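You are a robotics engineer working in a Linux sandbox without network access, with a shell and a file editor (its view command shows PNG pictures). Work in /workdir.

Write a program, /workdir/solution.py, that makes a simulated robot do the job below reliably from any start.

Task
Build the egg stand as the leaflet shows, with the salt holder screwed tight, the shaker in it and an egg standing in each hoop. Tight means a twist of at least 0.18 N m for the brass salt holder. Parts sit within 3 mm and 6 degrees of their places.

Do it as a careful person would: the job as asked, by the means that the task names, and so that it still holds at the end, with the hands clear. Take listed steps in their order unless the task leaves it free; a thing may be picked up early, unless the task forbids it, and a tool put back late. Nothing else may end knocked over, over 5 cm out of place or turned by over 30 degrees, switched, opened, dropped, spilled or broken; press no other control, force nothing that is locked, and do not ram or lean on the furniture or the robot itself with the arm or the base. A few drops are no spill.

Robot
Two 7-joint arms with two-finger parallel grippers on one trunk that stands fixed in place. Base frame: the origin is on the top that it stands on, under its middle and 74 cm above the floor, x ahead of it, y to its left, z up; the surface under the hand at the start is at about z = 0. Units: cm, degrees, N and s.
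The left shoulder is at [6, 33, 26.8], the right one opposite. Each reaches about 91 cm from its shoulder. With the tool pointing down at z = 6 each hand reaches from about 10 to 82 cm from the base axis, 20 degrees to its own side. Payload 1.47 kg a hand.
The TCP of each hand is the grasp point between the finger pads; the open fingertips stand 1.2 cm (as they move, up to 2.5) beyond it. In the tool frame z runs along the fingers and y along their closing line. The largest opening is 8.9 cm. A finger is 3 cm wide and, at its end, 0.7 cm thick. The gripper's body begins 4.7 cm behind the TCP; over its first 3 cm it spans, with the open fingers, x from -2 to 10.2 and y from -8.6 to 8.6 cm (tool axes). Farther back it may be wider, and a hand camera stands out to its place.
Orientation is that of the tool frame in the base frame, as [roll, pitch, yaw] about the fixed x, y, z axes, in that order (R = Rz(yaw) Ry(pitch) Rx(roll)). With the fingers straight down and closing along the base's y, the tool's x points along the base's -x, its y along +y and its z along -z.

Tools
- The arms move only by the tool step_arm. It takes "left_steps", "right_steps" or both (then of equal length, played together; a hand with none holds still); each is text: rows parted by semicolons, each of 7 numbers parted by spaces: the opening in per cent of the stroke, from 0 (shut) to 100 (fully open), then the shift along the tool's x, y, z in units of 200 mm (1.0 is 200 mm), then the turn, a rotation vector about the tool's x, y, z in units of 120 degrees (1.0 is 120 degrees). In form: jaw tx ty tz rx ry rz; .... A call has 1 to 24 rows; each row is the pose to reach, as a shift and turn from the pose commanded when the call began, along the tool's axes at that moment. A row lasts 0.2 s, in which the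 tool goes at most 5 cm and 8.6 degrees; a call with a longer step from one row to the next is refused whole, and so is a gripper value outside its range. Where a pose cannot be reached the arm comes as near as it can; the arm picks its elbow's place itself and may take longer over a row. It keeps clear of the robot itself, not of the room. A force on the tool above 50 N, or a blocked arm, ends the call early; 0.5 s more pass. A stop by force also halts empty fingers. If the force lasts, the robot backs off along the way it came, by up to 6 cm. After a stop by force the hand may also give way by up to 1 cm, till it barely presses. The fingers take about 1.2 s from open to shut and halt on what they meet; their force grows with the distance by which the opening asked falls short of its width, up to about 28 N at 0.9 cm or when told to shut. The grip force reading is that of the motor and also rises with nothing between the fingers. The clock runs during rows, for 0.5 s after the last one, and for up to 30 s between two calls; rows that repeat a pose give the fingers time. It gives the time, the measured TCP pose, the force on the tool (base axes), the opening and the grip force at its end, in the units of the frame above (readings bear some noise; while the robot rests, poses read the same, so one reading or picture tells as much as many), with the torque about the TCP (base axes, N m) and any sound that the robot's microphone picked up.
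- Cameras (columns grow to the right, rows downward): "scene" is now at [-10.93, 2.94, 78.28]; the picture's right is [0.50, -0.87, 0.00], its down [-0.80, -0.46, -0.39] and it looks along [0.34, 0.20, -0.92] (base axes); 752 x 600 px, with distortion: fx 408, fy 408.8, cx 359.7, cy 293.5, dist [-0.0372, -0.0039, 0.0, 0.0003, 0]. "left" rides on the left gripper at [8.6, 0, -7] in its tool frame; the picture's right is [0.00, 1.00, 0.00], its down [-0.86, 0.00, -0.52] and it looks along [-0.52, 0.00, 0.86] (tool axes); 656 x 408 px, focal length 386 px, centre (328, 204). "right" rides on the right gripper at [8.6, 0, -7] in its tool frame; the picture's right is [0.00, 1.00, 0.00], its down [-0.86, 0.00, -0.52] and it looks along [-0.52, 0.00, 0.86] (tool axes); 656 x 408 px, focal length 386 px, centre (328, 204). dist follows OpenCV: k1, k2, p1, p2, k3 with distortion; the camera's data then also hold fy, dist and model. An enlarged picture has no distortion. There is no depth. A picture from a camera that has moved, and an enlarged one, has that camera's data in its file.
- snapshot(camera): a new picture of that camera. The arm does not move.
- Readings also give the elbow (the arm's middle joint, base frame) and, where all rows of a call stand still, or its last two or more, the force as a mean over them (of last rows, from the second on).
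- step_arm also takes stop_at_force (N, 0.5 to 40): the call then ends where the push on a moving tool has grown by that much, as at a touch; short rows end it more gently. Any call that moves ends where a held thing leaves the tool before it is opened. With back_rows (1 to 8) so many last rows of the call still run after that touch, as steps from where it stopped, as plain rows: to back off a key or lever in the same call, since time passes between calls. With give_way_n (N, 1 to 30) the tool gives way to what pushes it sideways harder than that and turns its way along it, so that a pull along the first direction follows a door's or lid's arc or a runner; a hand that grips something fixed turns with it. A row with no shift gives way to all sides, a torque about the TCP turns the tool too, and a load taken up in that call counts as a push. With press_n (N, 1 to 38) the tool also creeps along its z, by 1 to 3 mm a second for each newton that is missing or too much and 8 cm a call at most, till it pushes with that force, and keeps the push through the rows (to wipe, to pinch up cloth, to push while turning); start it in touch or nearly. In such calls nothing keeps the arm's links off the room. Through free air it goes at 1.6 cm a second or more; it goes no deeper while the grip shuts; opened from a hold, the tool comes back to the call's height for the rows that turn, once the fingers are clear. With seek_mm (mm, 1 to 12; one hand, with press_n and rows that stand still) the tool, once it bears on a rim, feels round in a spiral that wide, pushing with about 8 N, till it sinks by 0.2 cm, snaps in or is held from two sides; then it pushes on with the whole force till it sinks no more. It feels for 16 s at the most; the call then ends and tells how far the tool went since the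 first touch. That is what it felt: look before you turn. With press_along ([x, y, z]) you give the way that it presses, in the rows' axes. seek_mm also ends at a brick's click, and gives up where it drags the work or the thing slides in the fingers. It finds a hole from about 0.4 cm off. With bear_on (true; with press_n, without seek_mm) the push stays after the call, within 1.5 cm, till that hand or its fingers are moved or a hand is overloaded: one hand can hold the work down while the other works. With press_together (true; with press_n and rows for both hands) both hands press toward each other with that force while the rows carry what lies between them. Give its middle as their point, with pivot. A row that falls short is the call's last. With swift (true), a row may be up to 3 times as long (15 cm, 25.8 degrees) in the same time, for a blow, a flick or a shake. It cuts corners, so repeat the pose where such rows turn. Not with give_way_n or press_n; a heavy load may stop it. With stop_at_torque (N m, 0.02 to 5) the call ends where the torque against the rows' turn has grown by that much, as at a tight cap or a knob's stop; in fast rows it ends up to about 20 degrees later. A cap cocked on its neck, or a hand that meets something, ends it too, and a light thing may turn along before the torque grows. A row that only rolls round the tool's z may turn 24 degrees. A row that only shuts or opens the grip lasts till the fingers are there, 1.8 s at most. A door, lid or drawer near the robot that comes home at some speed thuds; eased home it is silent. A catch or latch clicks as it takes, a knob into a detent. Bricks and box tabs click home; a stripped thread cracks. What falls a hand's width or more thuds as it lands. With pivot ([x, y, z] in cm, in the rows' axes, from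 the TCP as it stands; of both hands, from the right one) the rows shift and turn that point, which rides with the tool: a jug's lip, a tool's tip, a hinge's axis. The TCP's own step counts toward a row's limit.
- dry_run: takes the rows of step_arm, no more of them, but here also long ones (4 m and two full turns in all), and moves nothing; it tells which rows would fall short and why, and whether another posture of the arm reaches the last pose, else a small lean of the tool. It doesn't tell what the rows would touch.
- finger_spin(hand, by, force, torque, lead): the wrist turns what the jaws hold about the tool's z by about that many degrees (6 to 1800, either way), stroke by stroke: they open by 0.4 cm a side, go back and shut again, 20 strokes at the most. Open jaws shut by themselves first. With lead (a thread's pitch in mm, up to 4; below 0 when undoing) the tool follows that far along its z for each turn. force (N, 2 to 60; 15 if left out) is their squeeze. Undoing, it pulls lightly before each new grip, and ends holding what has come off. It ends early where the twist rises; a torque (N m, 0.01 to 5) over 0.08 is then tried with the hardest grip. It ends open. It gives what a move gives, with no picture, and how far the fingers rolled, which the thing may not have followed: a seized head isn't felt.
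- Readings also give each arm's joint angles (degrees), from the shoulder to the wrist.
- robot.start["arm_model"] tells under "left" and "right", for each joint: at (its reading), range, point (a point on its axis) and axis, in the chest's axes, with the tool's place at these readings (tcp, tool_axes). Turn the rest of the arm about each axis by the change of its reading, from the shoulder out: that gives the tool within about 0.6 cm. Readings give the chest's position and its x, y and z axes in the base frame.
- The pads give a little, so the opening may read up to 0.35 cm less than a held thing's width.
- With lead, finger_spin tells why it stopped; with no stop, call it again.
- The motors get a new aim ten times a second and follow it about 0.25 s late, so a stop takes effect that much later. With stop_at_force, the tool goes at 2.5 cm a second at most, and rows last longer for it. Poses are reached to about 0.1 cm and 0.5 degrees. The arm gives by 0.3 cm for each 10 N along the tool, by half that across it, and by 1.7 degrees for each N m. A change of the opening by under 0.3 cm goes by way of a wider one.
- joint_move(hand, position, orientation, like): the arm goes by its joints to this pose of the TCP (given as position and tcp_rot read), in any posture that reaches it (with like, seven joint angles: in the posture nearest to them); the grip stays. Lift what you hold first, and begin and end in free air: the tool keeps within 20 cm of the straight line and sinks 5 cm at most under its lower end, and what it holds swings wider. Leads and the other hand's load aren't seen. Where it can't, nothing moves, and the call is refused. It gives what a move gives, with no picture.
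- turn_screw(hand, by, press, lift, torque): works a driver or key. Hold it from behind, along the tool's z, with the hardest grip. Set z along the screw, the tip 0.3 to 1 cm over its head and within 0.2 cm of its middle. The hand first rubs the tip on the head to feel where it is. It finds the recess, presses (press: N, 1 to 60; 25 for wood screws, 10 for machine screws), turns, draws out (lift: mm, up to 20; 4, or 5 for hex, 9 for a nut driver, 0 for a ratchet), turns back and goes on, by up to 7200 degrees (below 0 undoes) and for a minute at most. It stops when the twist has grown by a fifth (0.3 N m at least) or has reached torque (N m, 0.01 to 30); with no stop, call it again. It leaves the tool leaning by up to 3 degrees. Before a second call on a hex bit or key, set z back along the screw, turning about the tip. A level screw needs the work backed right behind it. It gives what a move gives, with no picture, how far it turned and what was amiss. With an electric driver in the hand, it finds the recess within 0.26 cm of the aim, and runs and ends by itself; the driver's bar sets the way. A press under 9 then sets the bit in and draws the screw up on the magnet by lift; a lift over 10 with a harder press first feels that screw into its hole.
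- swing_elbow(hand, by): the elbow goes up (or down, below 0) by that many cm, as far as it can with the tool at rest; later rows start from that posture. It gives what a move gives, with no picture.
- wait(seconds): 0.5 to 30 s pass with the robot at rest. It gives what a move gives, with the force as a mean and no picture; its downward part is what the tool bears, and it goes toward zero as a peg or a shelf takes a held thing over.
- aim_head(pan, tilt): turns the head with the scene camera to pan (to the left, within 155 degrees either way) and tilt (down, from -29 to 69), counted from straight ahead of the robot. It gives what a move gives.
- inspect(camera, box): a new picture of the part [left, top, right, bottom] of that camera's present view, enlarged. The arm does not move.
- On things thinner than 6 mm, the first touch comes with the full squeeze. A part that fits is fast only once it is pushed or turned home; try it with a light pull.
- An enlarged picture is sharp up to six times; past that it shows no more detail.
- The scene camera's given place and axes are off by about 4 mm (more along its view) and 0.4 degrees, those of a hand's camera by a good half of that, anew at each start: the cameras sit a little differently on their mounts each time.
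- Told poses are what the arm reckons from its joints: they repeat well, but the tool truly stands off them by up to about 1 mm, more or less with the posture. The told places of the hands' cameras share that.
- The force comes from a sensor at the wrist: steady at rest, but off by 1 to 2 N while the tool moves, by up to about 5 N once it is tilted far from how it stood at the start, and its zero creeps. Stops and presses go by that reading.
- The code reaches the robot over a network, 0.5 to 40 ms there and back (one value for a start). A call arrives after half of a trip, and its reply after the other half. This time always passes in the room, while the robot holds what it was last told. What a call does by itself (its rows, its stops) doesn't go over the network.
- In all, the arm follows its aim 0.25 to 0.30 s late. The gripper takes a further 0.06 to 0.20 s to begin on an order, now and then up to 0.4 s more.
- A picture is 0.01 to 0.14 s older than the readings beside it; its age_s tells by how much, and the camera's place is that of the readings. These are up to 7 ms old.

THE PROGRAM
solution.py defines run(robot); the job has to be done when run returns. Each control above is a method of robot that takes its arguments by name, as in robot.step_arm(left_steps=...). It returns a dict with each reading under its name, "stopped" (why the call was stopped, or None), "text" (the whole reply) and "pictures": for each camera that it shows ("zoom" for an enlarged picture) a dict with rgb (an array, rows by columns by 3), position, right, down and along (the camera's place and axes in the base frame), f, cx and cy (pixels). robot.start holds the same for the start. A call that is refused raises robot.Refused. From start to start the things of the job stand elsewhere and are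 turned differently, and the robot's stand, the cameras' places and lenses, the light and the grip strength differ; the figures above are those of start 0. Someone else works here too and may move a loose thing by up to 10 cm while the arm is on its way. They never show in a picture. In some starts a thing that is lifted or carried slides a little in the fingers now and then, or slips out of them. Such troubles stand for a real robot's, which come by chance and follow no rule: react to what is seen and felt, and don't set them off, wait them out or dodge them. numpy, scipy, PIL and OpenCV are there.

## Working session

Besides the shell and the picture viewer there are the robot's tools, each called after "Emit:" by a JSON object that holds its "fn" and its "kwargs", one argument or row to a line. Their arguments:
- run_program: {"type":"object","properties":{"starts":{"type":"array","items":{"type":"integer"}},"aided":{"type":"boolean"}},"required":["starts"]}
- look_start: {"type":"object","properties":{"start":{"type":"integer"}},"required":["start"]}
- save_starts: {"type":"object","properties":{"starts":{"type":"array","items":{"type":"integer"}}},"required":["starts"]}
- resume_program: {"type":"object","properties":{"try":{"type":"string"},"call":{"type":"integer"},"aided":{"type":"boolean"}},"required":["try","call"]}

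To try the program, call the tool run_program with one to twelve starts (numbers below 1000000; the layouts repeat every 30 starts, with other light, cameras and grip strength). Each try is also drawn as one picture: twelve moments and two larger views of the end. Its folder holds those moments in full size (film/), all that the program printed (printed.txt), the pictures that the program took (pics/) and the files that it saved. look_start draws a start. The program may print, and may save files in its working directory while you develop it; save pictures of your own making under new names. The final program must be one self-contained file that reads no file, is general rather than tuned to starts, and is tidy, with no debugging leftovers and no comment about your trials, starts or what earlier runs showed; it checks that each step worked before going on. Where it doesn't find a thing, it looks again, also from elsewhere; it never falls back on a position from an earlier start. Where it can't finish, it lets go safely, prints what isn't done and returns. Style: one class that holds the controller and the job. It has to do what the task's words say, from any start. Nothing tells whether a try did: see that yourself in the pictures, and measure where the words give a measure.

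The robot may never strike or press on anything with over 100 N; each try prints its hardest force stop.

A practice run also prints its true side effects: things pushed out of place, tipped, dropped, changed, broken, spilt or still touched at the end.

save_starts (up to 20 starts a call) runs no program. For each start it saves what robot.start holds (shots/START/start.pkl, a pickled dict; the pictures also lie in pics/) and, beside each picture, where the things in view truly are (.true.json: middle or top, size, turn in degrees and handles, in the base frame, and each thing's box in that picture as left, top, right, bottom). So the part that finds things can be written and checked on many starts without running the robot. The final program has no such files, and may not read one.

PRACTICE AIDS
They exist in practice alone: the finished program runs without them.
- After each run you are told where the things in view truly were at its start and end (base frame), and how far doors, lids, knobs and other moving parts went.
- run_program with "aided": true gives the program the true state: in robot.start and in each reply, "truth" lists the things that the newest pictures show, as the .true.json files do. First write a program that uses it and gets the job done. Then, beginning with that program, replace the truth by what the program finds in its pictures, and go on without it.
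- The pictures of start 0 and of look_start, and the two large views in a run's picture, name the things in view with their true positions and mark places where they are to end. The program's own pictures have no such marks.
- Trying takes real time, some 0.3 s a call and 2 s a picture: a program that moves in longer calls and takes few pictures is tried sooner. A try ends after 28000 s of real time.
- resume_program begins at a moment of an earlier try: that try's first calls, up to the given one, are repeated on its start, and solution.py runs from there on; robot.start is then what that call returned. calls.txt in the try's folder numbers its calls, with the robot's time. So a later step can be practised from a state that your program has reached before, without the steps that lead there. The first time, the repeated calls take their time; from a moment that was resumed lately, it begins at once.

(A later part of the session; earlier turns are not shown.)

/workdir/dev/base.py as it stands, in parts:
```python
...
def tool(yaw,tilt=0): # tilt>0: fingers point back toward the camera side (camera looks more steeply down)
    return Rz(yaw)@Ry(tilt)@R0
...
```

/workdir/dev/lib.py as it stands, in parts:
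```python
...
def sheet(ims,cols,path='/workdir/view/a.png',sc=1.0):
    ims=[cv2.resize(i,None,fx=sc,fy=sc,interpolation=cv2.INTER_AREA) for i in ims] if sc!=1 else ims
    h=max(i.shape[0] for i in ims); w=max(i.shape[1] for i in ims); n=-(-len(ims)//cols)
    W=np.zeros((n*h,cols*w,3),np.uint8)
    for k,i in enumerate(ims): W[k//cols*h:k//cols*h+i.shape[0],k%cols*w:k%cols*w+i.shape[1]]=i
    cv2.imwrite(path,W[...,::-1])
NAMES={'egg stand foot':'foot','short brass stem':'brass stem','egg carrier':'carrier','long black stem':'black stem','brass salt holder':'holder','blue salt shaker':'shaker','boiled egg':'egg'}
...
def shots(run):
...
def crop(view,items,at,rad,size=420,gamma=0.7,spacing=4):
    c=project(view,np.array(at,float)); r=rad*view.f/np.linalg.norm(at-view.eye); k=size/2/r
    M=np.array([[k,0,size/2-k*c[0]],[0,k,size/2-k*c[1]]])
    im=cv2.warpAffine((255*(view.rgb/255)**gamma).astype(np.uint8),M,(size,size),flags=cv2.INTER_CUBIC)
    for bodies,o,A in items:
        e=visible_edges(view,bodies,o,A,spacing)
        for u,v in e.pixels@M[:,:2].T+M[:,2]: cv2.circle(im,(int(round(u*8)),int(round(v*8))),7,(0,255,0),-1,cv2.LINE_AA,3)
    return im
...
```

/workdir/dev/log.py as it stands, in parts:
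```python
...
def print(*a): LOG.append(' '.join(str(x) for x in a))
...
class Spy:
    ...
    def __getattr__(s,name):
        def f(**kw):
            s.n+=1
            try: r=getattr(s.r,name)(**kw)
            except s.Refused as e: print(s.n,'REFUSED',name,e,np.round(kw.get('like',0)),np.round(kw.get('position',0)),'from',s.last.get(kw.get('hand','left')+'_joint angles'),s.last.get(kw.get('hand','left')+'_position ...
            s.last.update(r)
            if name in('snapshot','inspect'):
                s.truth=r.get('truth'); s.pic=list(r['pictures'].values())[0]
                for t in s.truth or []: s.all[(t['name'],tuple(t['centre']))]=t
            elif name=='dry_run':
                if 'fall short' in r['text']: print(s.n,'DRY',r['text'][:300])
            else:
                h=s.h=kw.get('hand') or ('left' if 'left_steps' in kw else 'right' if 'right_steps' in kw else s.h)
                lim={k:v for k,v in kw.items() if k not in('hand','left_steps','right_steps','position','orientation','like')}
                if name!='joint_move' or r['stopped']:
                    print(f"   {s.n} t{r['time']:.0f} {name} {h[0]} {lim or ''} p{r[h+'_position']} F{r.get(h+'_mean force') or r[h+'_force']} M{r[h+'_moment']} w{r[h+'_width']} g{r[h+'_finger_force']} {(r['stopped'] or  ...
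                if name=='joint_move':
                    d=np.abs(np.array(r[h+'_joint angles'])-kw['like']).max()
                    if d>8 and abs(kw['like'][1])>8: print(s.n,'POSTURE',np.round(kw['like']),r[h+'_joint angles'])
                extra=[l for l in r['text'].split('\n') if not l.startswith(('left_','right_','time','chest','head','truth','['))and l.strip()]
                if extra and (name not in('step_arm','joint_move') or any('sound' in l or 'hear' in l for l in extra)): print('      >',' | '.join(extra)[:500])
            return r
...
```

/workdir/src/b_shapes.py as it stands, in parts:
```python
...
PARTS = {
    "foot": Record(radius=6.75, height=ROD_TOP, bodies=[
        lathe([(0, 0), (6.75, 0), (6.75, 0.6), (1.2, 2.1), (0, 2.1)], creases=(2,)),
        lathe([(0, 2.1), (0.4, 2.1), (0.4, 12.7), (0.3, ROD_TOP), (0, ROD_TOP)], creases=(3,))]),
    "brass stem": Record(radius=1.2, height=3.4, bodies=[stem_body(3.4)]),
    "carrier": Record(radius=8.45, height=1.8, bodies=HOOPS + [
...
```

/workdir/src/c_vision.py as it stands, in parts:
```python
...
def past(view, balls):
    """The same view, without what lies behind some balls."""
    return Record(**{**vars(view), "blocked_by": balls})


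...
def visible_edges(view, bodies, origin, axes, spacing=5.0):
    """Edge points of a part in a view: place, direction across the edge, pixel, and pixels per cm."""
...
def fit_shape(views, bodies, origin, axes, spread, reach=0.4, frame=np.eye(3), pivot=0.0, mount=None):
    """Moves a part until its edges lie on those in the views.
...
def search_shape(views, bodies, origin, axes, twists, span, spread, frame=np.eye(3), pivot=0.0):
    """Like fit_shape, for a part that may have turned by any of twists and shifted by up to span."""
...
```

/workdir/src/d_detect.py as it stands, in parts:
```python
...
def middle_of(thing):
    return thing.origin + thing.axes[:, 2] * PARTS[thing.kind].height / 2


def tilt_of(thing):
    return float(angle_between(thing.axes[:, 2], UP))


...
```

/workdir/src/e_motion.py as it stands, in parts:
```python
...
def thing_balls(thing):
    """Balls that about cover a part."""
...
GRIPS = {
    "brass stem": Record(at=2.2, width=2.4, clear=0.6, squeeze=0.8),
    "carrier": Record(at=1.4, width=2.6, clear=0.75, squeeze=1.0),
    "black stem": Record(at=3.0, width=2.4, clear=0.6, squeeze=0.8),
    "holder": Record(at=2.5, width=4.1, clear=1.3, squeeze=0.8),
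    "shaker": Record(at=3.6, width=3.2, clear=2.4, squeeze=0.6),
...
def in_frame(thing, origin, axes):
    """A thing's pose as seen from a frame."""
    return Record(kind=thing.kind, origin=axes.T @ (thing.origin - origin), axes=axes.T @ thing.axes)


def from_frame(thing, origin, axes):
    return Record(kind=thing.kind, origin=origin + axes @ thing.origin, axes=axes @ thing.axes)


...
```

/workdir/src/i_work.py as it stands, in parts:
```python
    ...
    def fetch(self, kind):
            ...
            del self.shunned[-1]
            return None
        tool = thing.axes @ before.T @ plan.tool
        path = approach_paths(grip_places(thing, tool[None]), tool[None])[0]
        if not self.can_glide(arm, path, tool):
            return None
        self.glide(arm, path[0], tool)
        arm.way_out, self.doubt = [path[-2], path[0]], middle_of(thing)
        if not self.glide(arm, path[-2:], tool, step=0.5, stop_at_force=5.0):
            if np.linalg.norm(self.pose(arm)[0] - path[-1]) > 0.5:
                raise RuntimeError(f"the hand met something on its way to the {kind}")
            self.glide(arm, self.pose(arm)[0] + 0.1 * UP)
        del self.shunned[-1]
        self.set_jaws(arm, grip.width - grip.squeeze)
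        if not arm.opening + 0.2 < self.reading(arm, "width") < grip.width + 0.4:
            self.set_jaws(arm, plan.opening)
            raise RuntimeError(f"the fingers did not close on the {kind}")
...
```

```bash
cd /workdir && f(){ awk -v a=$2 -v b=$3 '/^   [0-9]/{n=$1} n>=a && n<=b' runs/$1/log.txt | sed -e 's/stopped in row/STOP/; s/(.* hand): the force on.*//; s/stop_at_force/f/; s/step_arm//' | tr -s ' ' | cut -c1-190; }; f 014_start0 102 170; echo; grep -n -A22 'turned 21.4' runs/014_start0/log.txt | sed -e 's/stopped in row/STOP/; s/(.* hand): the force on.*//; s/stop_at_force/f/; s/step_arm//' | tr -s ' ' | cut -c1-190
```

```text
 104 t190 l {'f': 6.0} p[24.42, 9.4, 20.36] F[0.3, 0.3, 0.0] M[-0.05, 0.04, 0.0] w2.22 g16.2 
 105 t192 l {'f': 5.0} p[24.4, 9.3, 17.97] F[0.0, 0.1, 0.0] M[-0.03, 0.01, 0.0] w2.22 g16.8 
grip black stem [24.18 9.64 15.82] tilt 0.1 err [-0.12 0.24 -0.08] truetilt 0 moved [-0.01 -0.02 0.01] turned 0.1 True
 107 t192 l {'f': 5.0} p[24.4, 9.29, 17.99] F[0.0, 0.1, 0.1] M[-0.03, 0.01, 0.0] w2.22 g16.2 
 108 t194 wait l {'seconds': 0.5} p[24.4, 9.3, 17.99] F[-0.1, 0.23, 0.19] M[-0.05, 0.02, 0.0] w2.22 g16.5 
 109 t197 l {'f': 6.0} p[24.41, 9.26, 17.09] F[0.3, -0.3, 0.1] M[0.02, 0.04, 0.0] w2.22 g16.3 STOP 13 
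 110 t198 wait l {'seconds': 0.5} p[24.39, 9.34, 17.08] F[0.24, -0.25, 0.39] M[-0.01, 0.04, 0.01] w2.22 g16.6 
grip black stem [24.16 9.7 14.95] tilt 1.8 err [-0.14 0.2 -0.05] truetilt 2 moved [-0.03 -0. -0.02] turned 1.9 True
 112 t199 l {'f': 10.0} p[24.43, 9.27, 17.18] F[-0.4, 0.0, 0.4] M[-0.03, -0.05, -0.01] w2.22 g15.8 
 113 t200 l {'f': 7.0} p[24.43, 9.28, 17.14] F[-0.4, -0.3, -0.3] M[0.03, -0.06, -0.02] w2.22 g16.5 STOP 6 
 114 t201 wait l {'seconds': 0.5} p[24.44, 9.27, 17.16] F[-0.52, -0.37, -0.19] M[0.04, -0.04, -0.02] w2.22 g16.2 
grip black stem [24.24 9.59 15.03] tilt 1.3 err [-0.16 0.19 -0.07] truetilt 2 moved [-0. -0.01 -0.01] turned 1.1 True
 116 t202 l {'f': 10.0} p[24.35, 9.41, 17.26] F[0.1, -0.1, 0.0] M[-0.01, 0.01, -0.01] w2.22 g16.1 
 117 t205 l {'f': 8.0} p[24.32, 9.43, 16.38] F[-0.1, 0.0, 0.1] M[-0.02, -0.02, -0.01] w2.22 g16.2 
 118 t206 wait l {'seconds': 0.5} p[24.32, 9.43, 16.39] F[-0.3, 0.08, 0.05] M[0.01, -0.04, -0.01] w2.22 g16.5 
 119 t207 l {'f': 7.0} p[24.34, 9.43, 15.99] F[0.2, -0.2, -0.2] M[0.02, 0.04, -0.01] w2.22 g16.2 STOP 4 
 120 t208 wait l {'seconds': 0.5} p[24.34, 9.45, 15.99] F[-0.02, 0.08, -0.05] M[-0.01, 0.0, -0.01] w2.22 g15.4 
HEIGHT black stem [24.17 9.72 13.86] tilt 0.2 err [-0.13 0.22 -0.04] truetilt 2 moved [-0. 0. -0.]
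 122 t209 l {'f': 10.0} p[24.32, 9.35, 15.99] F[0.6, 2.2, 0.5] M[0.08, -0.06, -0.02] w2.22 g15.7 
 123 t211 l {'f': 8.0} p[24.31, 9.44, 14.29] F[0.3, 0.7, -0.6] M[-0.07, -0.02, 0.0] w2.18 g15.0 STOP 7 
 124 t212 wait l {'seconds': 0.5} p[24.33, 9.43, 14.28] F[1.11, 2.63, 0.28] M[0.04, -0.05, -0.01] w2.18 g15.7 
HEIGHT black stem [24.15 9.71 12.13] tilt 0.2 err [-0.15 0.21 -0.07] truetilt 2 moved [ 0. -0. 0.02]
 126 t213 l {'f': 10.0} p[24.34, 9.44, 14.29] F[-0.6, 2.4, -1.5] M[0.02, 0.01, 0.0] w2.18 g15.2 
 127 t215 l {'f': 9.0} p[24.38, 9.33, 12.65] F[1.0, 3.9, 3.5] M[0.02, -0.07, -0.02] w2.11 g13.0 
 128 t216 l {'f': 2.0} p[24.38, 9.36, 12.38] F[0.6, 0.3, -0.9] M[-0.01, -0.03, -0.01] w2.11 g13.3 STOP 3 
 129 t217 wait l {'seconds': 0.5} p[24.38, 9.36, 12.41] F[0.32, 0.4, -0.73] M[-0.01, -0.04, -0.01] w2.11 g14.0 
HEIGHT black stem [24.21 9.63 10.36] tilt 0.3 err [-0.09 0.13 -0.04] truetilt 2 moved [-0.02 0. -0.09]
 131 t218 l {'f': 10.0} p[24.37, 9.36, 12.47] F[0.4, -0.7, -1.6] M[0.0, -0.13, -0.03] w2.11 g13.8 
 132 t219 l {'f': 3.0} p[24.38, 9.36, 12.47] F[-0.1, 0.2, -0.5] M[0.0, -0.06, -0.01] w2.11 g13.5 STOP 4 
 133 t220 wait l {'seconds': 0.5} p[24.38, 9.37, 12.47] F[-0.09, 0.12, -0.23] M[-0.01, -0.04, -0.01] w2.11 g13.7 
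HEIGHT black stem [24.21 9.65 10.39] tilt 0.2 err [-0.09 0.15 -0.01] truetilt 2 moved [0.01 0. 0.03]
 135 t221 l {'f': 10.0} p[24.38, 9.39, 12.57] F[1.2, -2.2, -1.3] M[-0.05, -0.05, -0.01] w2.11 g13.7 
 136 t224 l {'f': 4.0} p[24.37, 9.38, 11.79] F[0.7, -1.2, 0.4] M[-0.03, -0.07, -0.01] w2.11 g14.1 STOP 14 
 137 t226 l p[24.37, 9.37, 11.79] F[0.0, -0.33, 0.08] M[0.01, 0.03, -0.01] w3.08 g0.1 
 138 t227 l p[24.37, 9.44, 20.31] F[0.0, -0.1, 0.0] M[0.01, 0.01, 0.0] w3.08 g0.1 
 139 t228 l p[25.91, 6.8, 22.34] F[-0.3, -0.1, 0.1] M[-0.01, -0.04, -0.02] w3.08 g0.0 
stand foot [24.16 9.65 6.43] tilt 0.0 err [-0.14 0.05 -0.07] truetilt 0 yaw 92.1 True [('egg stand', 0, -88.0), ('egg carri', 0, -148.0)]
review 1 black stem [24.17 9.64 9.64] tilt 0.0 err [-0.13 0.04 -0.06] truetilt 0 sup 0.80 score 0.77
PICK holder [ 9.66 -12.14 0. ] left cost 2.6 tilt 0 yaw -230 q [ 17. 16. 70. 129. -21. 47. 51.] cpu 0.2 call 140
 141 t230 l p[25.91, 6.82, 22.32] F[-0.36, -0.02, -0.08] M[-0.01, -0.03, -0.01] w5.69 g0.0 
sight True holder [ 9.76 -11.94 1.74] tilt 0.0 err [-0.04 0.16 -0.06] truetilt 0 sup 0.98 score 0.99
 146 t234 l p[9.8, -11.94, 11.86] F[0.0, 0.5, 0.2] M[-0.07, 0.0, 0.0] w5.69 g0.0 
 147 t237 l {'f': 5.0} p[9.74, -11.94, 5.34] F[-0.3, 0.1, -0.2] M[-0.02, -0.04, -0.01] w5.69 g0.1 
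 148 t238 l {'f': 5.0} p[9.75, -11.93, 3.9] F[-0.3, -0.6, 0.0] M[0.09, -0.04, -0.01] w5.69 g0.1 
 149 t240 l p[9.75, -11.93, 3.89] F[-0.35, -0.51, 0.22] M[0.05, -0.01, -0.01] w4.02 g20.1 
 150 t241 l p[9.76, -11.96, 5.35] F[-0.2, -0.4, -1.1] M[0.06, -0.03, 0.0] w4.02 g20.3 
 151 t242 l p[9.76, -11.92, 11.82] F[0.1, -0.3, -0.8] M[0.05, 0.03, -0.01] w4.02 g20.0 
CARRY [24.16 9.65 11.99] tilt 0 yaw -118 call 154
grip holder [24.2 10.07 17.69] tilt 0.4 err [-0.1 0.07 -0.01] truetilt 0 moved [-0.02 -0.15 -0.02] turned 0.3 True
stand foot [24.14 9.84 6.41] tilt 0.0 err [-0.16 0.24 -0.09] truetilt 0 yaw 92.1 True [('egg stand', 0, -88.0), ('egg carri', 0, -148.0)]
 156 t248 l {'f': 6.0} p[24.3, 9.75, 19.89] F[-0.2, 0.1, -1.4] M[-0.01, -0.01, 0.0] w4.06 g19.4 
 157 t249 l {'f': 5.0} p[24.29, 9.78, 17.44] F[-0.1, -0.4, -1.3] M[0.05, -0.01, 0.0] w4.06 g19.8 
grip holder [24.14 9.8 15.31] tilt 0.1 err [-0.16 0.1 0.01] truetilt 0 moved [-0.03 0.01 0.01] turned 0.1 True
 159 t250 l {'f': 5.0} p[24.29, 9.78, 17.45] F[-0.4, -0.3, -1.1] M[0.04, -0.06, 0.0] w4.06 g19.2 
 160 t251 wait l {'seconds': 0.5} p[24.29, 9.78, 17.45] F[-0.23, -0.29, -0.96] M[0.04, -0.05, 0.0] w4.06 g19.8 
 161 t255 l {'f': 3.0} p[24.33, 9.68, 16.56] F[0.6, -2.3, -1.3] M[-0.12, -0.08, 0.0] w4.06 g19.5 STOP 14 
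 162 t297 finger_spin l {'by': 720, 'lead': 1.25, 'torque': 0.28, 'force': 15} p[24.3, 9.56, 16.56] F[-0.45, 0.29, 0.1] M[-0.02, -0.06, -0.01] w6.04 g0.0 
 > fingers rolled: 720.0 | strokes: 5
 163 t351 finger_spin l {'by': 720, 'lead': 1.25, 'torque': 0.28, 'force': 15} p[24.31, 9.51, 16.4] F[-0.43, -0.57, -0.01] M[0.1, -0.06, -0.01] w6.04 g0.1 
 > fingers rolled: 720.0 | strokes: 6
 164 t390 finger_spin l {'by': 720, 'lead': 1.25, 'torque': 0.28, 'force': 15} p[24.27, 9.51, 16.38] F[-0.72, 0.19, 0.12] M[0.08, -0.05, 0.0] w6.01 g0.0 the twist at the wrist rose to the to
 > fingers rolled: 323.0 | strokes: 5 | stopped: the twist at the wrist rose to the torque asked for
 165 t390 l p[24.34, 9.82, 19.91] F[0.2, -0.5, 0.1] M[0.11, 0.04, 0.0] w6.01 g0.0 
 166 t391 l p[24.35, 9.99, 21.85] F[-0.4, -0.5, 0.3] M[0.09, -0.06, 0.0] w6.01 g0.1 
stand foot [24.09 9.79 6.44] tilt 0.0 err [-0.11 0.09 -0.06] truetilt 0 yaw 93.4 True [('egg stand', 0, -87.0), ('egg carri', 0, -146.0)]
review 1 holder [24.12 9.84 13.73] tilt 0.5 err [-0.08 0.14 -0.07] truetilt 0 sup 0.91 score 0.95
PICK shaker [11. -2.01 -0.04] left cost 2.6 tilt 30 yaw -16 q [ 63. 5. 0. 128. 23. 70. -145.] cpu 0.8 call 167
 168 t395 l p[24.36, 9.99, 21.82] F[-0.85, -0.36, 0.07] M[0.09, -0.12, 0.0] w4.8 g0.0 
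sight True shaker [11.12 -1.99 3.14] tilt 0.0 err [-0.08 0.11 -0.06] truetilt 0 sup 0.92 score 0.93

232:grip egg [33.12 16.05 14.5 ] tilt 21.4 err [-0.18 0.15 0.1 ] truetilt 1 moved [-0.23 -0.2 0.07] turned 21.4 True
233-stand foot [24.08 9.85 6.43] tilt 0.0 err [-0.12 0.15 -0.07] truetilt 0 yaw 93.3 True [('egg stand', 0, -87.0), ('egg carri', 0, -146.0)]
234-CARRY [23.72 16.04 4.85] tilt -52 yaw -162 call 274
235-grip egg [28.63 17.61 14.01] tilt 0.4 err [-0.17 0.11 0.11] truetilt 21 moved [0.38 0.03 0.07] turned 0.2 True
236-stand foot [24.02 9.83 6.39] tilt 0.0 err [-0.18 0.13 -0.11] truetilt 0 yaw 93.3 True [('egg stand', 0, -87.0), ('egg carri', 0, -146.0)]
237- 276 t607 l {'f': 6.0} p[24.77, 16.22, 15.5] F[0.2, 0.0, -0.2] M[0.04, -0.02, -0.01] w4.37 g8.3 
238- 277 t610 l {'f': 5.0} p[24.78, 16.16, 10.23] F[-0.1, 0.1, 0.0] M[0.03, -0.05, 0.01] w4.37 g9.0 
239-grip egg [23.58 16. 9.09] tilt 0.3 err [-0.22 0.1 0.09] truetilt 21 moved [-0.06 -0.02 0.04] turned 0.1 True
240- 279 t611 l {'f': 5.0} p[24.79, 16.17, 10.25] F[-0.2, -0.2, 0.0] M[0.06, -0.07, -0.01] w4.37 g8.0 
241- 280 t612 wait l {'seconds': 0.5} p[24.79, 16.17, 10.25] F[-0.2, -0.04, -0.06] M[0.05, -0.05, 0.0] w4.37 g8.4 
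242- 281 t616 l {'f': 2.0} p[24.89, 16.17, 9.18] F[0.6, -0.3, 0.1] M[0.08, -0.04, -0.05] w4.37 g7.2 STOP 15 
243- 282 t617 wait l {'seconds': 0.5} p[24.89, 16.18, 9.19] F[0.44, -0.39, 0.13] M[0.08, -0.04, -0.05] w4.37 g8.4 
244-grip egg [23.71 15.99 8.05] tilt 0.6 err [-0.19 0.09 0.15] truetilt 21 moved [ 0. 0.03 -0. ] turned 0.3 True
245- 284 t618 l {'f': 10.0} p[24.86, 16.18, 9.27] F[-0.4, 0.0, -0.1] M[0.04, -0.07, 0.01] w4.37 g8.3 
246- 285 t619 l {'f': 3.0} p[24.84, 16.26, 9.15] F[1.0, -0.4, 0.4] M[0.03, 0.0, -0.01] w4.37 g8.0 STOP 3 
247- 286 t620 wait l {'seconds': 0.5} p[24.84, 16.26, 9.15] F[1.01, -0.27, 0.37] M[0.02, -0.02, 0.01] w4.37 g8.3 
248-grip egg [23.68 16.06 8.02] tilt 0.2 err [-0.22 0.06 0.12] truetilt 20 moved [-0.02 0.01 -0.02] turned 0.3 True
249- 288 t621 l {'f': 10.0} p[24.87, 16.17, 9.26] F[0.3, -0.1, -0.2] M[0.04, 0.0, -0.01] w4.37 g8.0 
250- 289 t623 l {'f': 4.0} p[24.96, 16.2, 9.0] F[0.4, 0.3, 1.0] M[0.07, -0.06, -0.03] w4.37 g7.9 STOP 6 
251- 290 t624 l p[24.86, 16.13, 9.01] F[0.05, -0.08, 0.69] M[0.06, -0.04, -0.02] w5.03 g0.0 
252- 291 t626 l p[24.71, 16.24, 15.49] F[-0.1, -0.1, 0.7] M[0.06, -0.08, -0.02] w5.03 g0.0 
253- 292 t627 l p[29.78, 17.85, 17.2] F[0.5, -0.3, 0.5] M[0.06, 0.0, -0.05] w5.03 g0.1 
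254-stand foot [24.1 9.81 6.39] tilt 0.0 err [-0.1 0.11 -0.11] truetilt 0 yaw 93.3 True [('egg stand', 0, -87.0), ('egg carri', 0, -146.0)]
```

```bash
cd /workdir && sed -n 255,256p runs/014_start0/log.txt | cut -c1-200; cat src/b_shapes.py | sed -n 1,62p; cat > dev/t11.py <<'E'
# relative error between held part and rod top
exec(open('/workdir/dev/lib.py').read())
R=[]
runs=[os.path.basename(d) for a in sys.argv[1:] for d in sorted(glob.glob(f'/workdir/runs/{a}*'))]
def tr(v,kind,near):
    T=[t for t in v.d.truth if NAMES.get(t['name'])==kind]
    return min(T,key=lambda t:np.linalg.norm(near-t['centre'])) if T else None
for run in runs:
  V=shots(run)
  for v,nx in zip(V,V[1:]):
    if v.d.by!='put' or v.d.held.kind in('egg','shaker') or nx.d.by!='come_over': continue
    held=from_frame(nx.d.held,v.tcp,v.tool); st=nx.d.stand
    th=tr(v,held.kind,middle_of(held)); tf=tr(v,'foot',st.origin)
    eh=(middle_of(held)-th['centre'])[:2]
    bodies=PARTS['foot'].bodies+[Record(**{**vars(b),'at':b.at+t.origin}) for t in v.d.fitted for b in PARTS[t.kind].bodies]
    w=past(v,thing_balls(held)); row=[(st.origin-tf['centre'])[:2]-eh]
    o,A,s=fit_shape([w],bodies,st.origin,st.axes,[.3,.3,.08,.6,.6,0],0.2); row.append((o+13*A[:,2]-tf['centre'])[:2]-eh)
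    rod=[b for b in bodies if b.profile[:,1].max()+b.at[2]>11.5]
    o2,A2,s2=fit_shape([w],rod,st.origin,st.axes,[.15,.15,.02,0,0,0],0.15); row.append((o2-tf['centre'])[:2]-eh)
    n=len(visible_edges(w,rod,o2,A2).points)
    row=np.array(row)@v.tool[:2,1:2]@[[1,0]]+np.array(row)@(np.array([[0,1],[-1,0]])@v.tool[:2,1:2])@[[0,1]]
    R.append(row); print(run[-8:],held.kind[:6],*np.round(row,2),f'{s:.2f} {s2:.2f}',n)
R=np.array(R); print('rms (tool y, other)',np.sqrt((R**2).mean(0)),'mean',R.mean(0))
E
python3 dev/t11.py 013 014
```

```text
REVIEW-BAD 1 egg [23.69 16.    7.76] tilt 4.7 err [-0.31  0.1   0.06] truetilt 20 sup 0.62 score 0.66
stand foot [24.06  9.81  6.44] tilt 0.0 err [-0.14  0.11 -0.06] truetilt 0 yaw 93.4 True [('egg stand', 0, -87.0), ('egg carri', 0, -146.0)]


# ---------------------------------------------------------------- the parts' shapes

def lathe(profile, creases, at=(0.0, 0.0, 0.0)):
    """A turned body. The profile (radius, height) runs from its underside over the outside
    to its top; creases lists the corners that show as an edge from any side."""
    profile = np.array(profile, float)
    cell = 0.02
    solid = np.zeros((int(profile[:, 1].max() / cell) + 8, int(profile[:, 0].max() / cell) + 8), np.uint8)
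    cv2.fillPoly(solid, [np.round(profile / cell).astype(np.int32) + [0, 3]], 1)
    solid = cv2.erode(solid, np.ones((3, 3), np.uint8))
    return Record(profile=profile, creases=list(creases), solid=solid > 0, cell=cell, at=np.array(at, float),
                  extent=float(np.hypot(2 * profile[:, 0].max(), profile[:, 1].max())))


def stem_body(h):
    return lathe([(0.44, 0.1), (0.54, 0), (1.2, 0), (1.2, 0.3), (1.05, 0.65), (1.05, h - 0.65), (1.2, h - 0.3),
                  (1.2, h), (0.54, h), (0.44, h - 0.1), (0.44, h - 0.2)], creases=(0, 2, 7, 9))


def egg_body():
    t = np.linspace(0.0, math.pi, 41)
    radius = 2.2 * np.sin(t) * (1 + 0.075 * np.cos(t))
    return lathe(np.stack([radius, 2.85 * (1 - np.cos(t))], 1), creases=())


ROD_TOP = 12.87
HOOP_CIRCLE, HOOP_INNER, HOOP_OUTER, HOOP_HEIGHT = 6.2, 1.725, 2.255, 0.4
HOOP_PLACES = HOOP_CIRCLE * heading(np.arange(6) * 60.0)
HOOPS = [lathe([(HOOP_INNER, 0), (HOOP_OUTER, 0), (HOOP_OUTER, HOOP_HEIGHT), (HOOP_INNER, HOOP_HEIGHT)],
               creases=(2, 3), at=place) for place in HOOP_PLACES]

# A part's frame has its origin in the middle of its underside and z along its axis.
PARTS = {
    "foot": Record(radius=6.75, height=ROD_TOP, bodies=[
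        lathe([(0, 0), (6.75, 0), (6.75, 0.6), (1.2, 2.1), (0, 2.1)], creases=(2,)),
        lathe([(0, 2.1), (0.4, 2.1), (0.4, 12.7), (0.3, ROD_TOP), (0, ROD_TOP)], creases=(3,))]),
    "brass stem": Record(radius=1.2, height=3.4, bodies=[stem_body(3.4)]),
    "carrier": Record(radius=8.45, height=1.8, bodies=HOOPS + [
        lathe([(0.44, 0), (1.3, 0), (1.3, 1.8), (0.54, 1.8), (0.44, 1.7), (0.44, 1.6)], creases=(2, 4))]),
    "black stem": Record(radius=1.2, height=4.6, bodies=[stem_body(4.6)]),
    "holder": Record(radius=2.05, height=3.6, bodies=[
        lathe([(0.4, 0), (1.1, 0), (1.1, 1.4), (2.05, 1.4), (2.05, 3.6), (1.845, 3.6), (1.845, 1.7), (0, 1.7),
               (0, 1.0), (0.4, 1.0)], creases=(0, 1, 3, 4, 5))]),
    "shaker": Record(radius=1.6, height=6.3, bodies=[
        lathe([(0, 0), (1.5, 0), (1.6, 0.15), (1.6, 4.4), (1.48, 4.77), (1.48, 5.58), (0.7, 6.28), (0, 6.28)],
              creases=(1, 4, 5))]),
    "egg": Record(radius=2.2, height=5.7, bodies=[egg_body()]),
}


def is_inside(body, points):
    points = points - body.at
    row = np.round(points[..., 2] / body.cell).astype(int) + 3
    col = np.round(np.hypot(points[..., 0], points[..., 1]) / body.cell).astype(int)
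    return body.solid[row.clip(0, body.solid.shape[0] - 1), col.clip(0, body.solid.shape[1] - 1)]


def body_edges(body, eye, gap):
    """Points about gap apart on the outline and creases of a body, with the edges' directions."""
    eye = eye - body.at
_start11 brass  [ 0.07 -0.02] [0.06 0.01] [0.06 0.01] 0.94 0.75 24
_start11 carrie [0.06 0.08] [0.06 0.08] [0.06 0.09] 0.88 0.77 85
_start11 black  [0.05 0.03] [0.06 0.05] [0.05 0.03] 0.81 0.47 78
_start11 holder [ 0.09 -0.05] [ 0.11 -0.05] [ 0.04 -0.09] 0.80 0.54 75
_start22 brass  [-0.03 -0.09] [-0.04 -0.09] [-0.03 -0.09] 0.93 0.87 80
_start22 carrie [-0.02  0.05] [-0.01  0.05] [-0.02  0.04] 0.82 0.77 82
_start22 black  [ 0.   -0.06] [-0.02 -0.09] [-0.03 -0.04] 0.83 0.66 82
_start22 holder [0.05 0.1 ] [0.06 0.07] [0.06 0.1 ] 0.80 0.63 80
4_start0 brass  [0.05 0.04] [0.03 0.04] [0.04 0.04] 0.96 0.94 64
4_start0 carrie [ 0.03 -0.03] [0.03 0.  ] [0.03 0.02] 0.92 0.71 72
4_start0 black  [ 0.08 -0.12] [ 0.08 -0.13] [ 0.06 -0.12] 0.85 0.48 59
4_start0 holder [-0.13 -0.12] [-0.16 -0.14] [-0.15 -0.08] 0.82 0.65 80
4_start1 brass  [0.07 0.05] [0.02 0.04] [0.05 0.03] 0.92 0.86 64
4_start1 carrie [0.08 0.06] [0.07 0.04] [0.08 0.07] 0.94 0.85 69
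4_start1 black  [ 0.07 -0.07] [ 0.07 -0.07] [ 0.05 -0.08] 0.86 0.50 66
4_start1 holder [ 0.07 -0.02] [ 0.08 -0.05] [0.07 0.02] 0.85 0.56 77
4_start2 brass  [-0.01 -0.05] [ 0.   -0.05] [ 0.   -0.05] 0.99 0.94 24
4_start2 carrie [-0.03  0.06] [-0.03  0.02] [-0.04  0.03] 0.85 0.79 82
4_start2 black  [ 0.01 -0.1 ] [ 0.02 -0.15] [ 0.03 -0.07] 0.89 0.67 80
4_start2 holder [ 0.02 -0.08] [ 0.   -0.13] [ 0.04 -0.15] 0.79 0.54 75
4_start3 brass  [0.08 0.08] [0.06 0.05] [0.07 0.07] 0.95 0.89 64
4_start3 carrie [0.03 0.15] [0.04 0.14] [0.04 0.15] 0.90 0.80 84
4_start3 black  [ 0.05 -0.07] [ 0.09 -0.07] [-0.01 -0.03] 0.84 0.61 80
4_start3 holder [ 0.09 -0.13] [ 0.12 -0.16] [ 0.1  -0.11] 0.78 0.53 79
4_start5 brass  [-0.07 -0.06] [-0.05 -0.05] [-0.05 -0.06] 0.97 0.89 78
4_start5 carrie [0.1 0. ] [0.1  0.03] [0.1  0.03] 0.83 0.71 84
4_start5 black  [ 0.04 -0.02] [ 0.05 -0.02] [ 0.03 -0.01] 0.91 0.68 80
4_start5 holder [ 0.01 -0.09] [ 0.03 -0.13] [ 0.02 -0.14] 0.78 0.51 79
4_start7 brass  [-0.03  0.01] [-0.02 -0.03] [-0.03 -0.01] 0.95 0.89 66
4_start7 carrie [0.01 0.  ] [0.01 0.01] [0.01 0.01] 0.90 0.74 83
4_start7 black  [ 0.04 -0.1 ] [ 0.07 -0.13] [ 0.   -0.09] 0.82 0.45 70
4_start7 holder [ 0.11 -0.06] [ 0.1  -0.03] [ 0.15 -0.  ] 0.84 0.69 79
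rms (tool y, other) [[0.062 0.074]
 [0.066 0.083]
 [0.061 0.074]] mean [[ 0.033 -0.02 ]
 [ 0.034 -0.03 ]
 [ 0.028 -0.015]]
```

```bash
cd /workdir && cat > dev/t12.py <<'E'
# in-hand fits against truth
exec(open('/workdir/dev/lib.py').read())
runs=[os.path.basename(d) for a in sys.argv[1:] for d in sorted(glob.glob(f'/workdir/runs/{a}*'))]
ims=[]; stat={}
for run in runs:
  for v in shots(run):
    if v.d.by not in('put','come_over','set_down') or v.d.held is None: continue
    held=from_frame(v.d.held,v.tcp,v.tool); k=held.kind
    t=min([t for t in v.d.truth if NAMES.get(t['name'])==k],key=lambda t:np.linalg.norm(middle_of(held)-t['centre']))
    bodies,at,spin=PARTS[k].bodies,GRIPS[k].at,3.0*(k=='carrier')
    f=fit_shape([v],bodies,held.origin,held.axes,[0.2,0.05,0.1,0.7,2.0,spin],0.25,v.tool,at)
    g=search_shape([v],bodies,held.origin,held.axes,[yaw*held.axes[:,2] for yaw in (range(-24,25,6) if spin else [0])],1.0,[0.4,0.05,0.4,0.7,2.0,spin],v.tool,at)
    h=search_shape([v],bodies,held.origin,held.axes,[p*v.tool[:,1] for p in (-7,7,-14,14,-22,22)],1.0,[0.4,0.05,0.4,2,5.0,spin],v.tool,at)
    F=[Record(kind=k,origin=x[0],axes=x[1]) for x in (f,g,h)]
    stat.setdefault(k,[]).append([f[2],abs(tilt_of(F[0])-t['tilt']),abs(tilt_of(F[1])-t['tilt'])])
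    if f[2]<0.75 or g[2]>f[2]+0.05 or h[2]>f[2]+0.05 or abs(tilt_of(F[0])-t['tilt'])>2.5:
        print(run[-8:],v.d.n,k[:6],'true',t['tilt'],'prior',round(tilt_of(held)),*[f'| {x[2]:.2f} t{tilt_of(y):.1f} e{np.round(v.tool.T@(middle_of(y)-t["centre"]),1)}' for x,y in zip((f,g,h),F)])
        ims.append(crop(v,[(bodies,f[0],f[1])],middle_of(held),4.0 if k!='carrier' else 9,size=260))
for k,a in stat.items(): a=np.array(a); print(k,len(a),'sup',np.percentile(a[:,0],[0,10,50]),'tilt err',np.percentile(a[:,1],[50,90,100]))
sheet(ims[:20],5)
E
rm -f view/a.png; python3 dev/t12.py 013 014
```

```text
_start11 77 carrie true 0 prior 0 | 0.22 t1.0 e[ 0.1  0.  -0.1] | 0.87 t0.1 e[ 0.1  0.1 -0.1] | 0.29 t3.1 e[-0.3  0.6 -0.3]
_start22 100 carrie true 1 prior 0 | 0.21 t0.1 e[ 0.1  0.  -0.1] | 0.88 t0.6 e[ 0.1  0.1 -0. ] | 0.34 t1.1 e[-0.2  0.5 -0.2]
4_start0 78 carrie true 1 prior 0 | 0.57 t2.0 e[-0.2  0.  -0.1] | 0.87 t0.9 e[-0.2  0.  -0. ] | 0.87 t0.9 e[-0.2  0.  -0. ]
4_start0 272 egg true 1 prior 0 | 0.55 t0.2 e[ 0.1 -0.  -0.1] | 0.83 t0.1 e[-0.  -0.2 -0. ] | 0.86 t21.4 e[-0.1 -0.2 -0. ]
4_start0 275 egg true 21 prior 0 | 0.93 t0.4 e[-0.2 -0.2  0. ] | 0.91 t0.7 e[-0.2 -0.2  0. ] | 0.92 t7.8 e[-0.2 -0.2  0.1]
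4_start0 278 egg true 21 prior 0 | 0.94 t0.3 e[-0.2 -0.2  0.1] | 0.94 t0.4 e[-0.2 -0.2  0.1] | 0.91 t21.0 e[-0.1 -0.2  0.1]
4_start0 326 egg true 1 prior 0 | 0.90 t0.2 e[-0.2 -0.1  0. ] | 0.91 t0.3 e[-0.2 -0.1  0. ] | 0.97 t6.2 e[-0.3 -0.1  0.1]
4_start0 364 egg true 1 prior 0 | 0.89 t0.4 e[-0.2  0.1  0. ] | 0.89 t0.5 e[-0.2  0.1  0. ] | 0.95 t22.2 e[-0.4  0.1  0.1]
4_start0 390 egg true 1 prior 0 | 0.34 t0.6 e[ 0.1  0.  -0.1] | 0.98 t0.7 e[-0.1  0.2  0.1] | 0.99 t2.0 e[-0.   0.2  0. ]
4_start1 52 brass  true 0 prior 0 | 0.72 t0.3 e[-0.1 -0.   0.1] | 0.95 t0.2 e[-0.  -0.1  0. ] | 0.95 t0.1 e[-0.  -0.1  0. ]
4_start1 78 carrie true 0 prior 0 | 0.25 t0.6 e[-0.1 -0.1  0. ] | 0.89 t0.4 e[-0.  -0.2 -0. ] | 0.22 t8.7 e[ 0.3  0.4 -1.1]
4_start1 81 carrie true 0 prior 0 | 0.45 t2.8 e[-0.1 -0.1 -0.3] | 0.90 t0.4 e[-0.  -0.1 -0. ] | 0.90 t0.4 e[-0.  -0.1 -0. ]
4_start1 145 holder true 0 prior 0 | 0.85 t0.5 e[-0.1  0.   0. ] | 0.90 t0.4 e[-0.1  0.  -0. ] | 0.88 t0.6 e[-0.1  0.  -0. ]
4_start2 53 brass  true 0 prior 0 | 0.57 t1.6 e[-0.1  0.1  0. ] | 0.81 t0.1 e[-0.2  0.2  0. ] | 0.80 t15.1 e[-0.7  0.2 -0. ]
4_start2 108 black  true 0 prior 0 | 0.52 t0.3 e[-0.1  0.  -0.1] | 0.86 t0.3 e[-0.2  0.1 -0.1] | 0.85 t0.3 e[-0.2  0.1 -0.1]
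4_start2 162 shaker true 0 prior 0 | 0.41 t0.4 e[-0.1 -0.  -0.2] | 0.97 t0.7 e[-0.1 -0.2 -0.2] | 0.98 t5.7 e[ 0.1 -0.2 -0. ]
4_start2 287 egg true 1 prior 0 | 0.19 t0.2 e[-0.1 -0.  -0.2] | 0.97 t1.2 e[0.2 0.1 0. ] | 0.97 t7.1 e[0.1 0.1 0.1]
4_start2 290 egg true 3 prior 0 | 0.91 t0.3 e[0.1 0.  0.1] | 0.91 t0.4 e[0.1 0.  0.1] | 0.91 t13.8 e[-0.1  0.   0.1]
4_start3 114 black  true 0 prior 0 | 0.50 t0.5 e[ 0.  0. -0.] | 0.76 t0.1 e[ 0.  -0.1 -0.1] | 0.71 t0.2 e[ 0.  -0.1 -0.1]
4_start3 194 egg true 0 prior 0 | 0.61 t0.6 e[ 0.1  0.  -0.2] | 0.98 t0.4 e[-0.1  0.1 -0. ] | 0.96 t1.4 e[-0.   0.1 -0.1]
4_start3 220 egg true 1 prior 0 | 0.48 t0.4 e[ 0.3  0.1 -0.2] | 0.95 t0.1 e[-0.1  0.1  0. ] | 0.97 t4.8 e[ 0.   0.1 -0.1]
4_start5 57 brass  true 0 prior 0 | 0.85 t0.3 e[-0.  -0.1  0. ] | 0.85 t0.3 e[-0.  -0.1  0. ] | 0.91 t6.1 e[ 0.1 -0.1  0.1]
4_start7 56 brass  true 0 prior 0 | 0.86 t0.2 e[ 0.2 -0.1 -0.1] | 0.95 t0.3 e[ 0.2 -0.1 -0.1] | 0.91 t0.9 e[ 0.2 -0.1 -0.2]
4_start7 238 egg true 0 prior 0 | 0.90 t0.3 e[-0.1  0.1  0. ] | 0.87 t0.1 e[-0.1  0.1  0.1] | 0.96 t7.0 e[-0.2  0.1  0.1]
brass stem 16 sup [0.566 0.777 0.86 ] tilt err [0.254 0.39  1.626]
carrier 16 sup [0.205 0.236 0.862] tilt err [0.126 1.026 2.76 ]
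black stem 16 sup [0.502 0.635 0.932] tilt err [0.203 0.466 0.557]
holder 20 sup [0.845 0.88  0.93 ] tilt err [0.18  0.406 0.52 ]
shaker 16 sup [0.415 0.828 0.919] tilt err [0.443 0.834 1.774]
egg 81 sup [0.186 0.85  0.93 ] tilt err [ 0.673  1.735 20.664]
```

View /workdir/view/a.png

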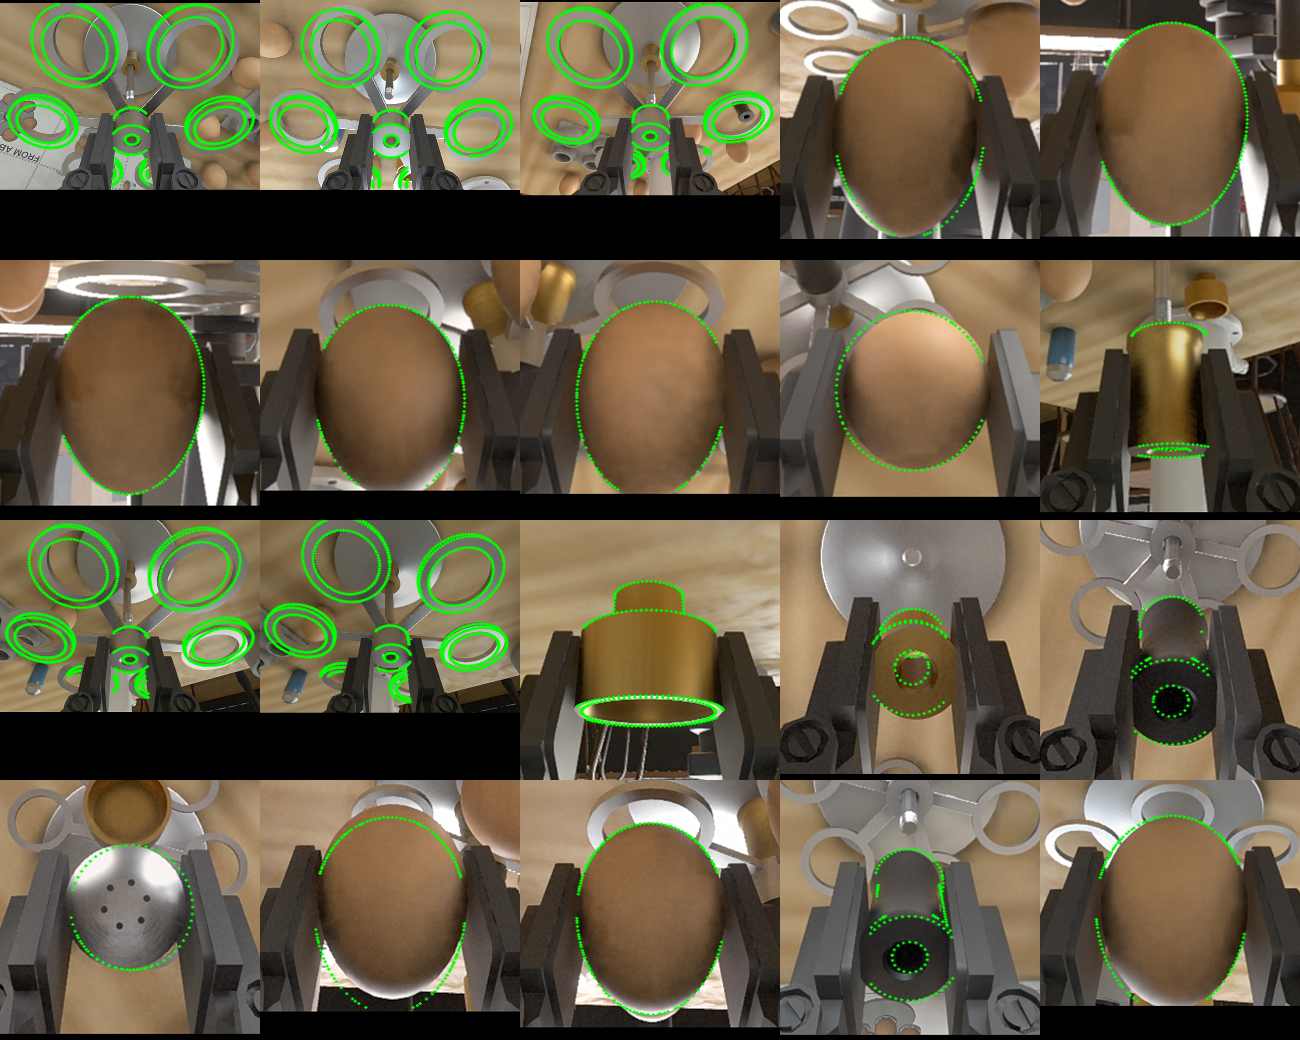

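```bash
cd /workdir && cat > dev/t13.py <<'E'
exec(open('/workdir/dev/lib.py').read())
runs=[os.path.basename(d) for a in sys.argv[1:] for d in sorted(glob.glob(f'/workdir/runs/{a}*'))]
for run in runs:
  out={}
  for v in shots(run):
    if v.d.by!='come_over': continue
    h=v.d.held; k=h.kind; held=from_frame(h,v.tcp,v.tool)
    f=fit_shape([v],PARTS[k].bodies,held.origin,held.axes,[0.2,0.2,0.1,0.7,1.0,3.*(k=='carrier')],0.25,v.tool,GRIPS[k].at)
    g=in_frame(Record(kind=k,origin=f[0],axes=f[1]),v.tcp,v.tool)
    out.setdefault((v.d.hand,tuple(np.round(v.d.mount,2))),[]).append(f'{k[:2]}{(g.origin+GRIPS[k].at*g.axes[:,2])[1]:+.2f}')
  for k,a in out.items(): print(run[-7:],k[0][0],np.array(k[1]),*a)
E
python3 dev/t13.py 013 014
```

```text
start11 l [-0.03  0.18  0.47  0.18  0.14  0.1 ] br+0.06 ca+0.10 bl+0.10 ho+0.02 sh-0.08
start22 l [-0.09 -0.14  0.22  0.33 -0.19 -0.09] br-0.07 ca+0.05 bl-0.10 ho+0.14 sh+0.02
_start0 l [ 0.19  0.02 -0.09  0.18 -0.05 -0.05] br-0.02 ca-0.01 bl+0.01 ho-0.13 sh+0.13 eg-0.13 eg-0.20 eg-0.10 eg+0.12 eg+0.18 eg-0.21
_start0 r [-0.11  0.03 -0.3   0.09 -0.1   0.03] eg+0.01 eg-0.06
_start1 l [-0.39 -0.16 -0.16  0.38 -0.03  0.12] br-0.17 ca-0.15 bl-0.15 eg+0.01 eg-0.03 eg-0.02
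_start1 r [-0.05 -0.17  0.23  0.2  -0.05  0.  ] ho-0.08 ho-0.12 sh+0.05 eg+0.13 eg+0.04 eg-0.06
_start2 l [-0.05  0.32  0.37  0.01  0.04  0.03] br+0.14 ca+0.12 bl+0.12 ho+0.15 sh-0.17 eg+0.18 eg+0.07 eg+0.10
_start2 r [ 0.03 -0.06 -0.16  0.13 -0.03 -0.01] eg-0.09 eg-0.04 eg+0.05
_start3 l [ 0.01  0.1   0.22  0.25 -0.05 -0.  ] br-0.06 ca+0.02 bl-0.12 ho-0.12 sh+0.10 eg+0.10 eg+0.11 eg-0.05 eg+0.05 eg-0.15
_start3 r [-0.01  0.   -0.06  0.11  0.06  0.01] eg+0.00 eg-0.01
_start5 l [-0.12  0.15  0.26  0.35  0.04  0.1 ] br-0.10 ca-0.06 bl-0.15 ho-0.12 sh+0.16 eg+0.12 eg+0.04 eg-0.09 eg+0.00 eg-0.07 eg+0.12
_start5 r [-0.11 -0.01 -0.02  0.21  0.18  0.18] eg-0.03
_start7 l [ 0.19 -0.06  0.09  0.21 -0.21 -0.17] br-0.12 ca-0.15 bl-0.16 eg+0.18
_start7 r [-0.01 -0.02  0.13  0.15  0.11  0.06] ho+0.01 ho-0.06 sh-0.07 eg+0.07 eg+0.08 eg-0.06 eg-0.03 eg-0.02
```

```bash
cd /workdir && grep -n finger_spin runs/014_start2/calls.txt | cut -c1-150; cat > solution.py <<'E'
import numpy as np
def run(robot):
    h='left'; jaw=0
    def st(rz):
        r=robot.step_arm(left_steps='; '.join([f'{jaw} 0 0 0 0 0 {rz/120}']*3)); return r
    r=st(0); r=st(0); print('closed',r['left_width'],r['left_finger_force'],r['left_moment'])
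    def truth():
        r=robot.snapshot(camera='left'); return [(t['name'][-6:],t['yaw']) for t in r['truth'] if t['name'][-4:] in('foot','lder','rier')]
    print(truth())
    a=0
    for d in [1]*8+[-1]*24:
        r=st(d); a+=d; print(a,r['left_tcp_rot'][2],r['left_moment'][2],truth() if a%4==0 else '')
E
```

```text
140:140 280.1 s finger_spin
141:141 336.0 s finger_spin
142:142 349.8 s finger_spin
```

Emit:
{"fn": "resume_program", "kwargs": {
  "try": "014_start2",
  "call": 142,
  "aided": true
}}

```text
start 2: the program ran to its end; ended at 391 s after 43 calls; force stops 0; side effects: egg holder is still touched; picture: runs/015_start2/film.png
truly, at the start (base frame, cm): egg stand foot middle [35.0, 18.4, 6.5], turned -78.0 degrees; short brass stem middle [48.0, 6.8, 1.7], turned -31.0 degrees; egg carrier middle [28.5, -2.3, 0.9], turned -87.0 degrees; long black stem middle [18.2, -18.8, 2.3], turned 149.0 degrees; blue salt shaker middle [13.3, 7.3, 3.2], turned 174.0 degrees; boiled egg middle [18.4, 31.8, 2.9], turned -156.0 degrees; boiled egg middle [17.0, 18.0, 2.9], turned 64.0 degrees; boiled egg middle [36.2, 31.6, 2.9], turned 100.0 degrees; boiled egg middle [53.0, 45.2, 2.9], turned -150.0 degrees; brass salt holder middle [27.1, -18.7, 1.8], turned -99.0 degrees; egg stand leaflet middle [61.9, 17.0, 13.3], turned -90.0 degrees; pulp egg flat middle [32.0, 43.0, 0.9], turned -90.0 degrees; yellow scrap tray middle [43.0, -26.0, 1.3], turned -90.0 degrees
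truly, at the end (base frame, cm): egg stand foot middle [35.0, 18.4, 6.5], turned -78.0 degrees; short brass stem middle [35.0, 18.4, 3.9], turned 23.0 degrees; egg carrier middle [35.0, 18.4, 6.5], turned -52.0 degrees; long black stem middle [35.0, 18.4, 9.7], turned -48.0 degrees; blue salt shaker middle [13.3, 7.3, 3.2], turned 174.0 degrees; boiled egg middle [17.3, 48.9, 2.9], turned -94.0 degrees; boiled egg middle [18.4, 31.8, 2.9], turned -156.0 degrees; boiled egg middle [17.0, 18.0, 2.9], turned 64.0 degrees; boiled egg middle [36.2, 31.6, 2.9], turned 100.0 degrees; boiled egg middle [30.3, 56.8, 2.9], turned -24.0 degrees; boiled egg middle [53.0, 45.2, 2.9], turned -150.0 degrees; brass salt holder middle [35.0, 18.4, 13.8], turned -91.0 degrees; egg stand leaflet middle [61.9, 17.0, 13.3], turned -90.0 degrees; pulp egg flat middle [32.0, 43.0, 0.9], turned -90.0 degrees; peg board middle [26.0, -58.5, 1.0], turned -90.0 degrees; clear globe middle [23.0, -101.0, 4.6], turned -90.0 degrees
closed 3.96 27.8 [-0.06, -0.04, 0.01]
[('d foot', -78.0), ('arrier', -52.0), ('holder', -107.0)]
1 -122.2 0.29 
2 -123.0 0.3 
3 -124.0 0.31 
4 -125.0 0.35 [('d foot', -78.0), ('arrier', -52.0), ('holder', -110.0)]
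5 -125.9 0.39 
6 -126.8 0.37 
7 -127.7 0.38 
8 -128.7 0.4 [('d foot', -78.0), ('arrier', -52.0), ('holder', -113.0)]
7 -128.8 0.03 
6 -128.3 -0.3 
5 -127.3 -0.36 
4 -126.4 -0.3 [('d foot', -78.0), ('arrier', -52.0), ('holder', -112.0)]
3 -125.3 -0.3 
2 -124.2 -0.31 
1 -123.1 -0.25 
0 -122.0 -0.25 [('d foot', -78.0), ('arrier', -52.0), ('holder', -107.0)]
-1 -120.9 -0.21 
-2 -120.3 -0.23 
-3 -119.0 -0.18 
-4 -117.7 -0.2 [('d foot', -78.0), ('arrier', -52.0), ('holder', -103.0)]
-5 -116.9 -0.16 
-6 -116.1 -0.16 
-7 -114.7 -0.12 
-8 -114.0 -0.14 [('d foot', -78.0), ('arrier', -52.0), ('holder', -99.0)]
-9 -112.8 -0.15 
-10 -112.0 -0.14 
-11 -110.8 -0.09 
-12 -110.0 -0.11 [('d foot', -78.0), ('arrier', -52.0), ('holder', -95.0)]
-13 -108.7 -0.11 
-14 -107.9 -0.08 
-15 -106.8 -0.09 
-16 -105.9 -0.07 [('d foot', -78.0), ('arrier', -52.0), ('holder', -91.0)]
```

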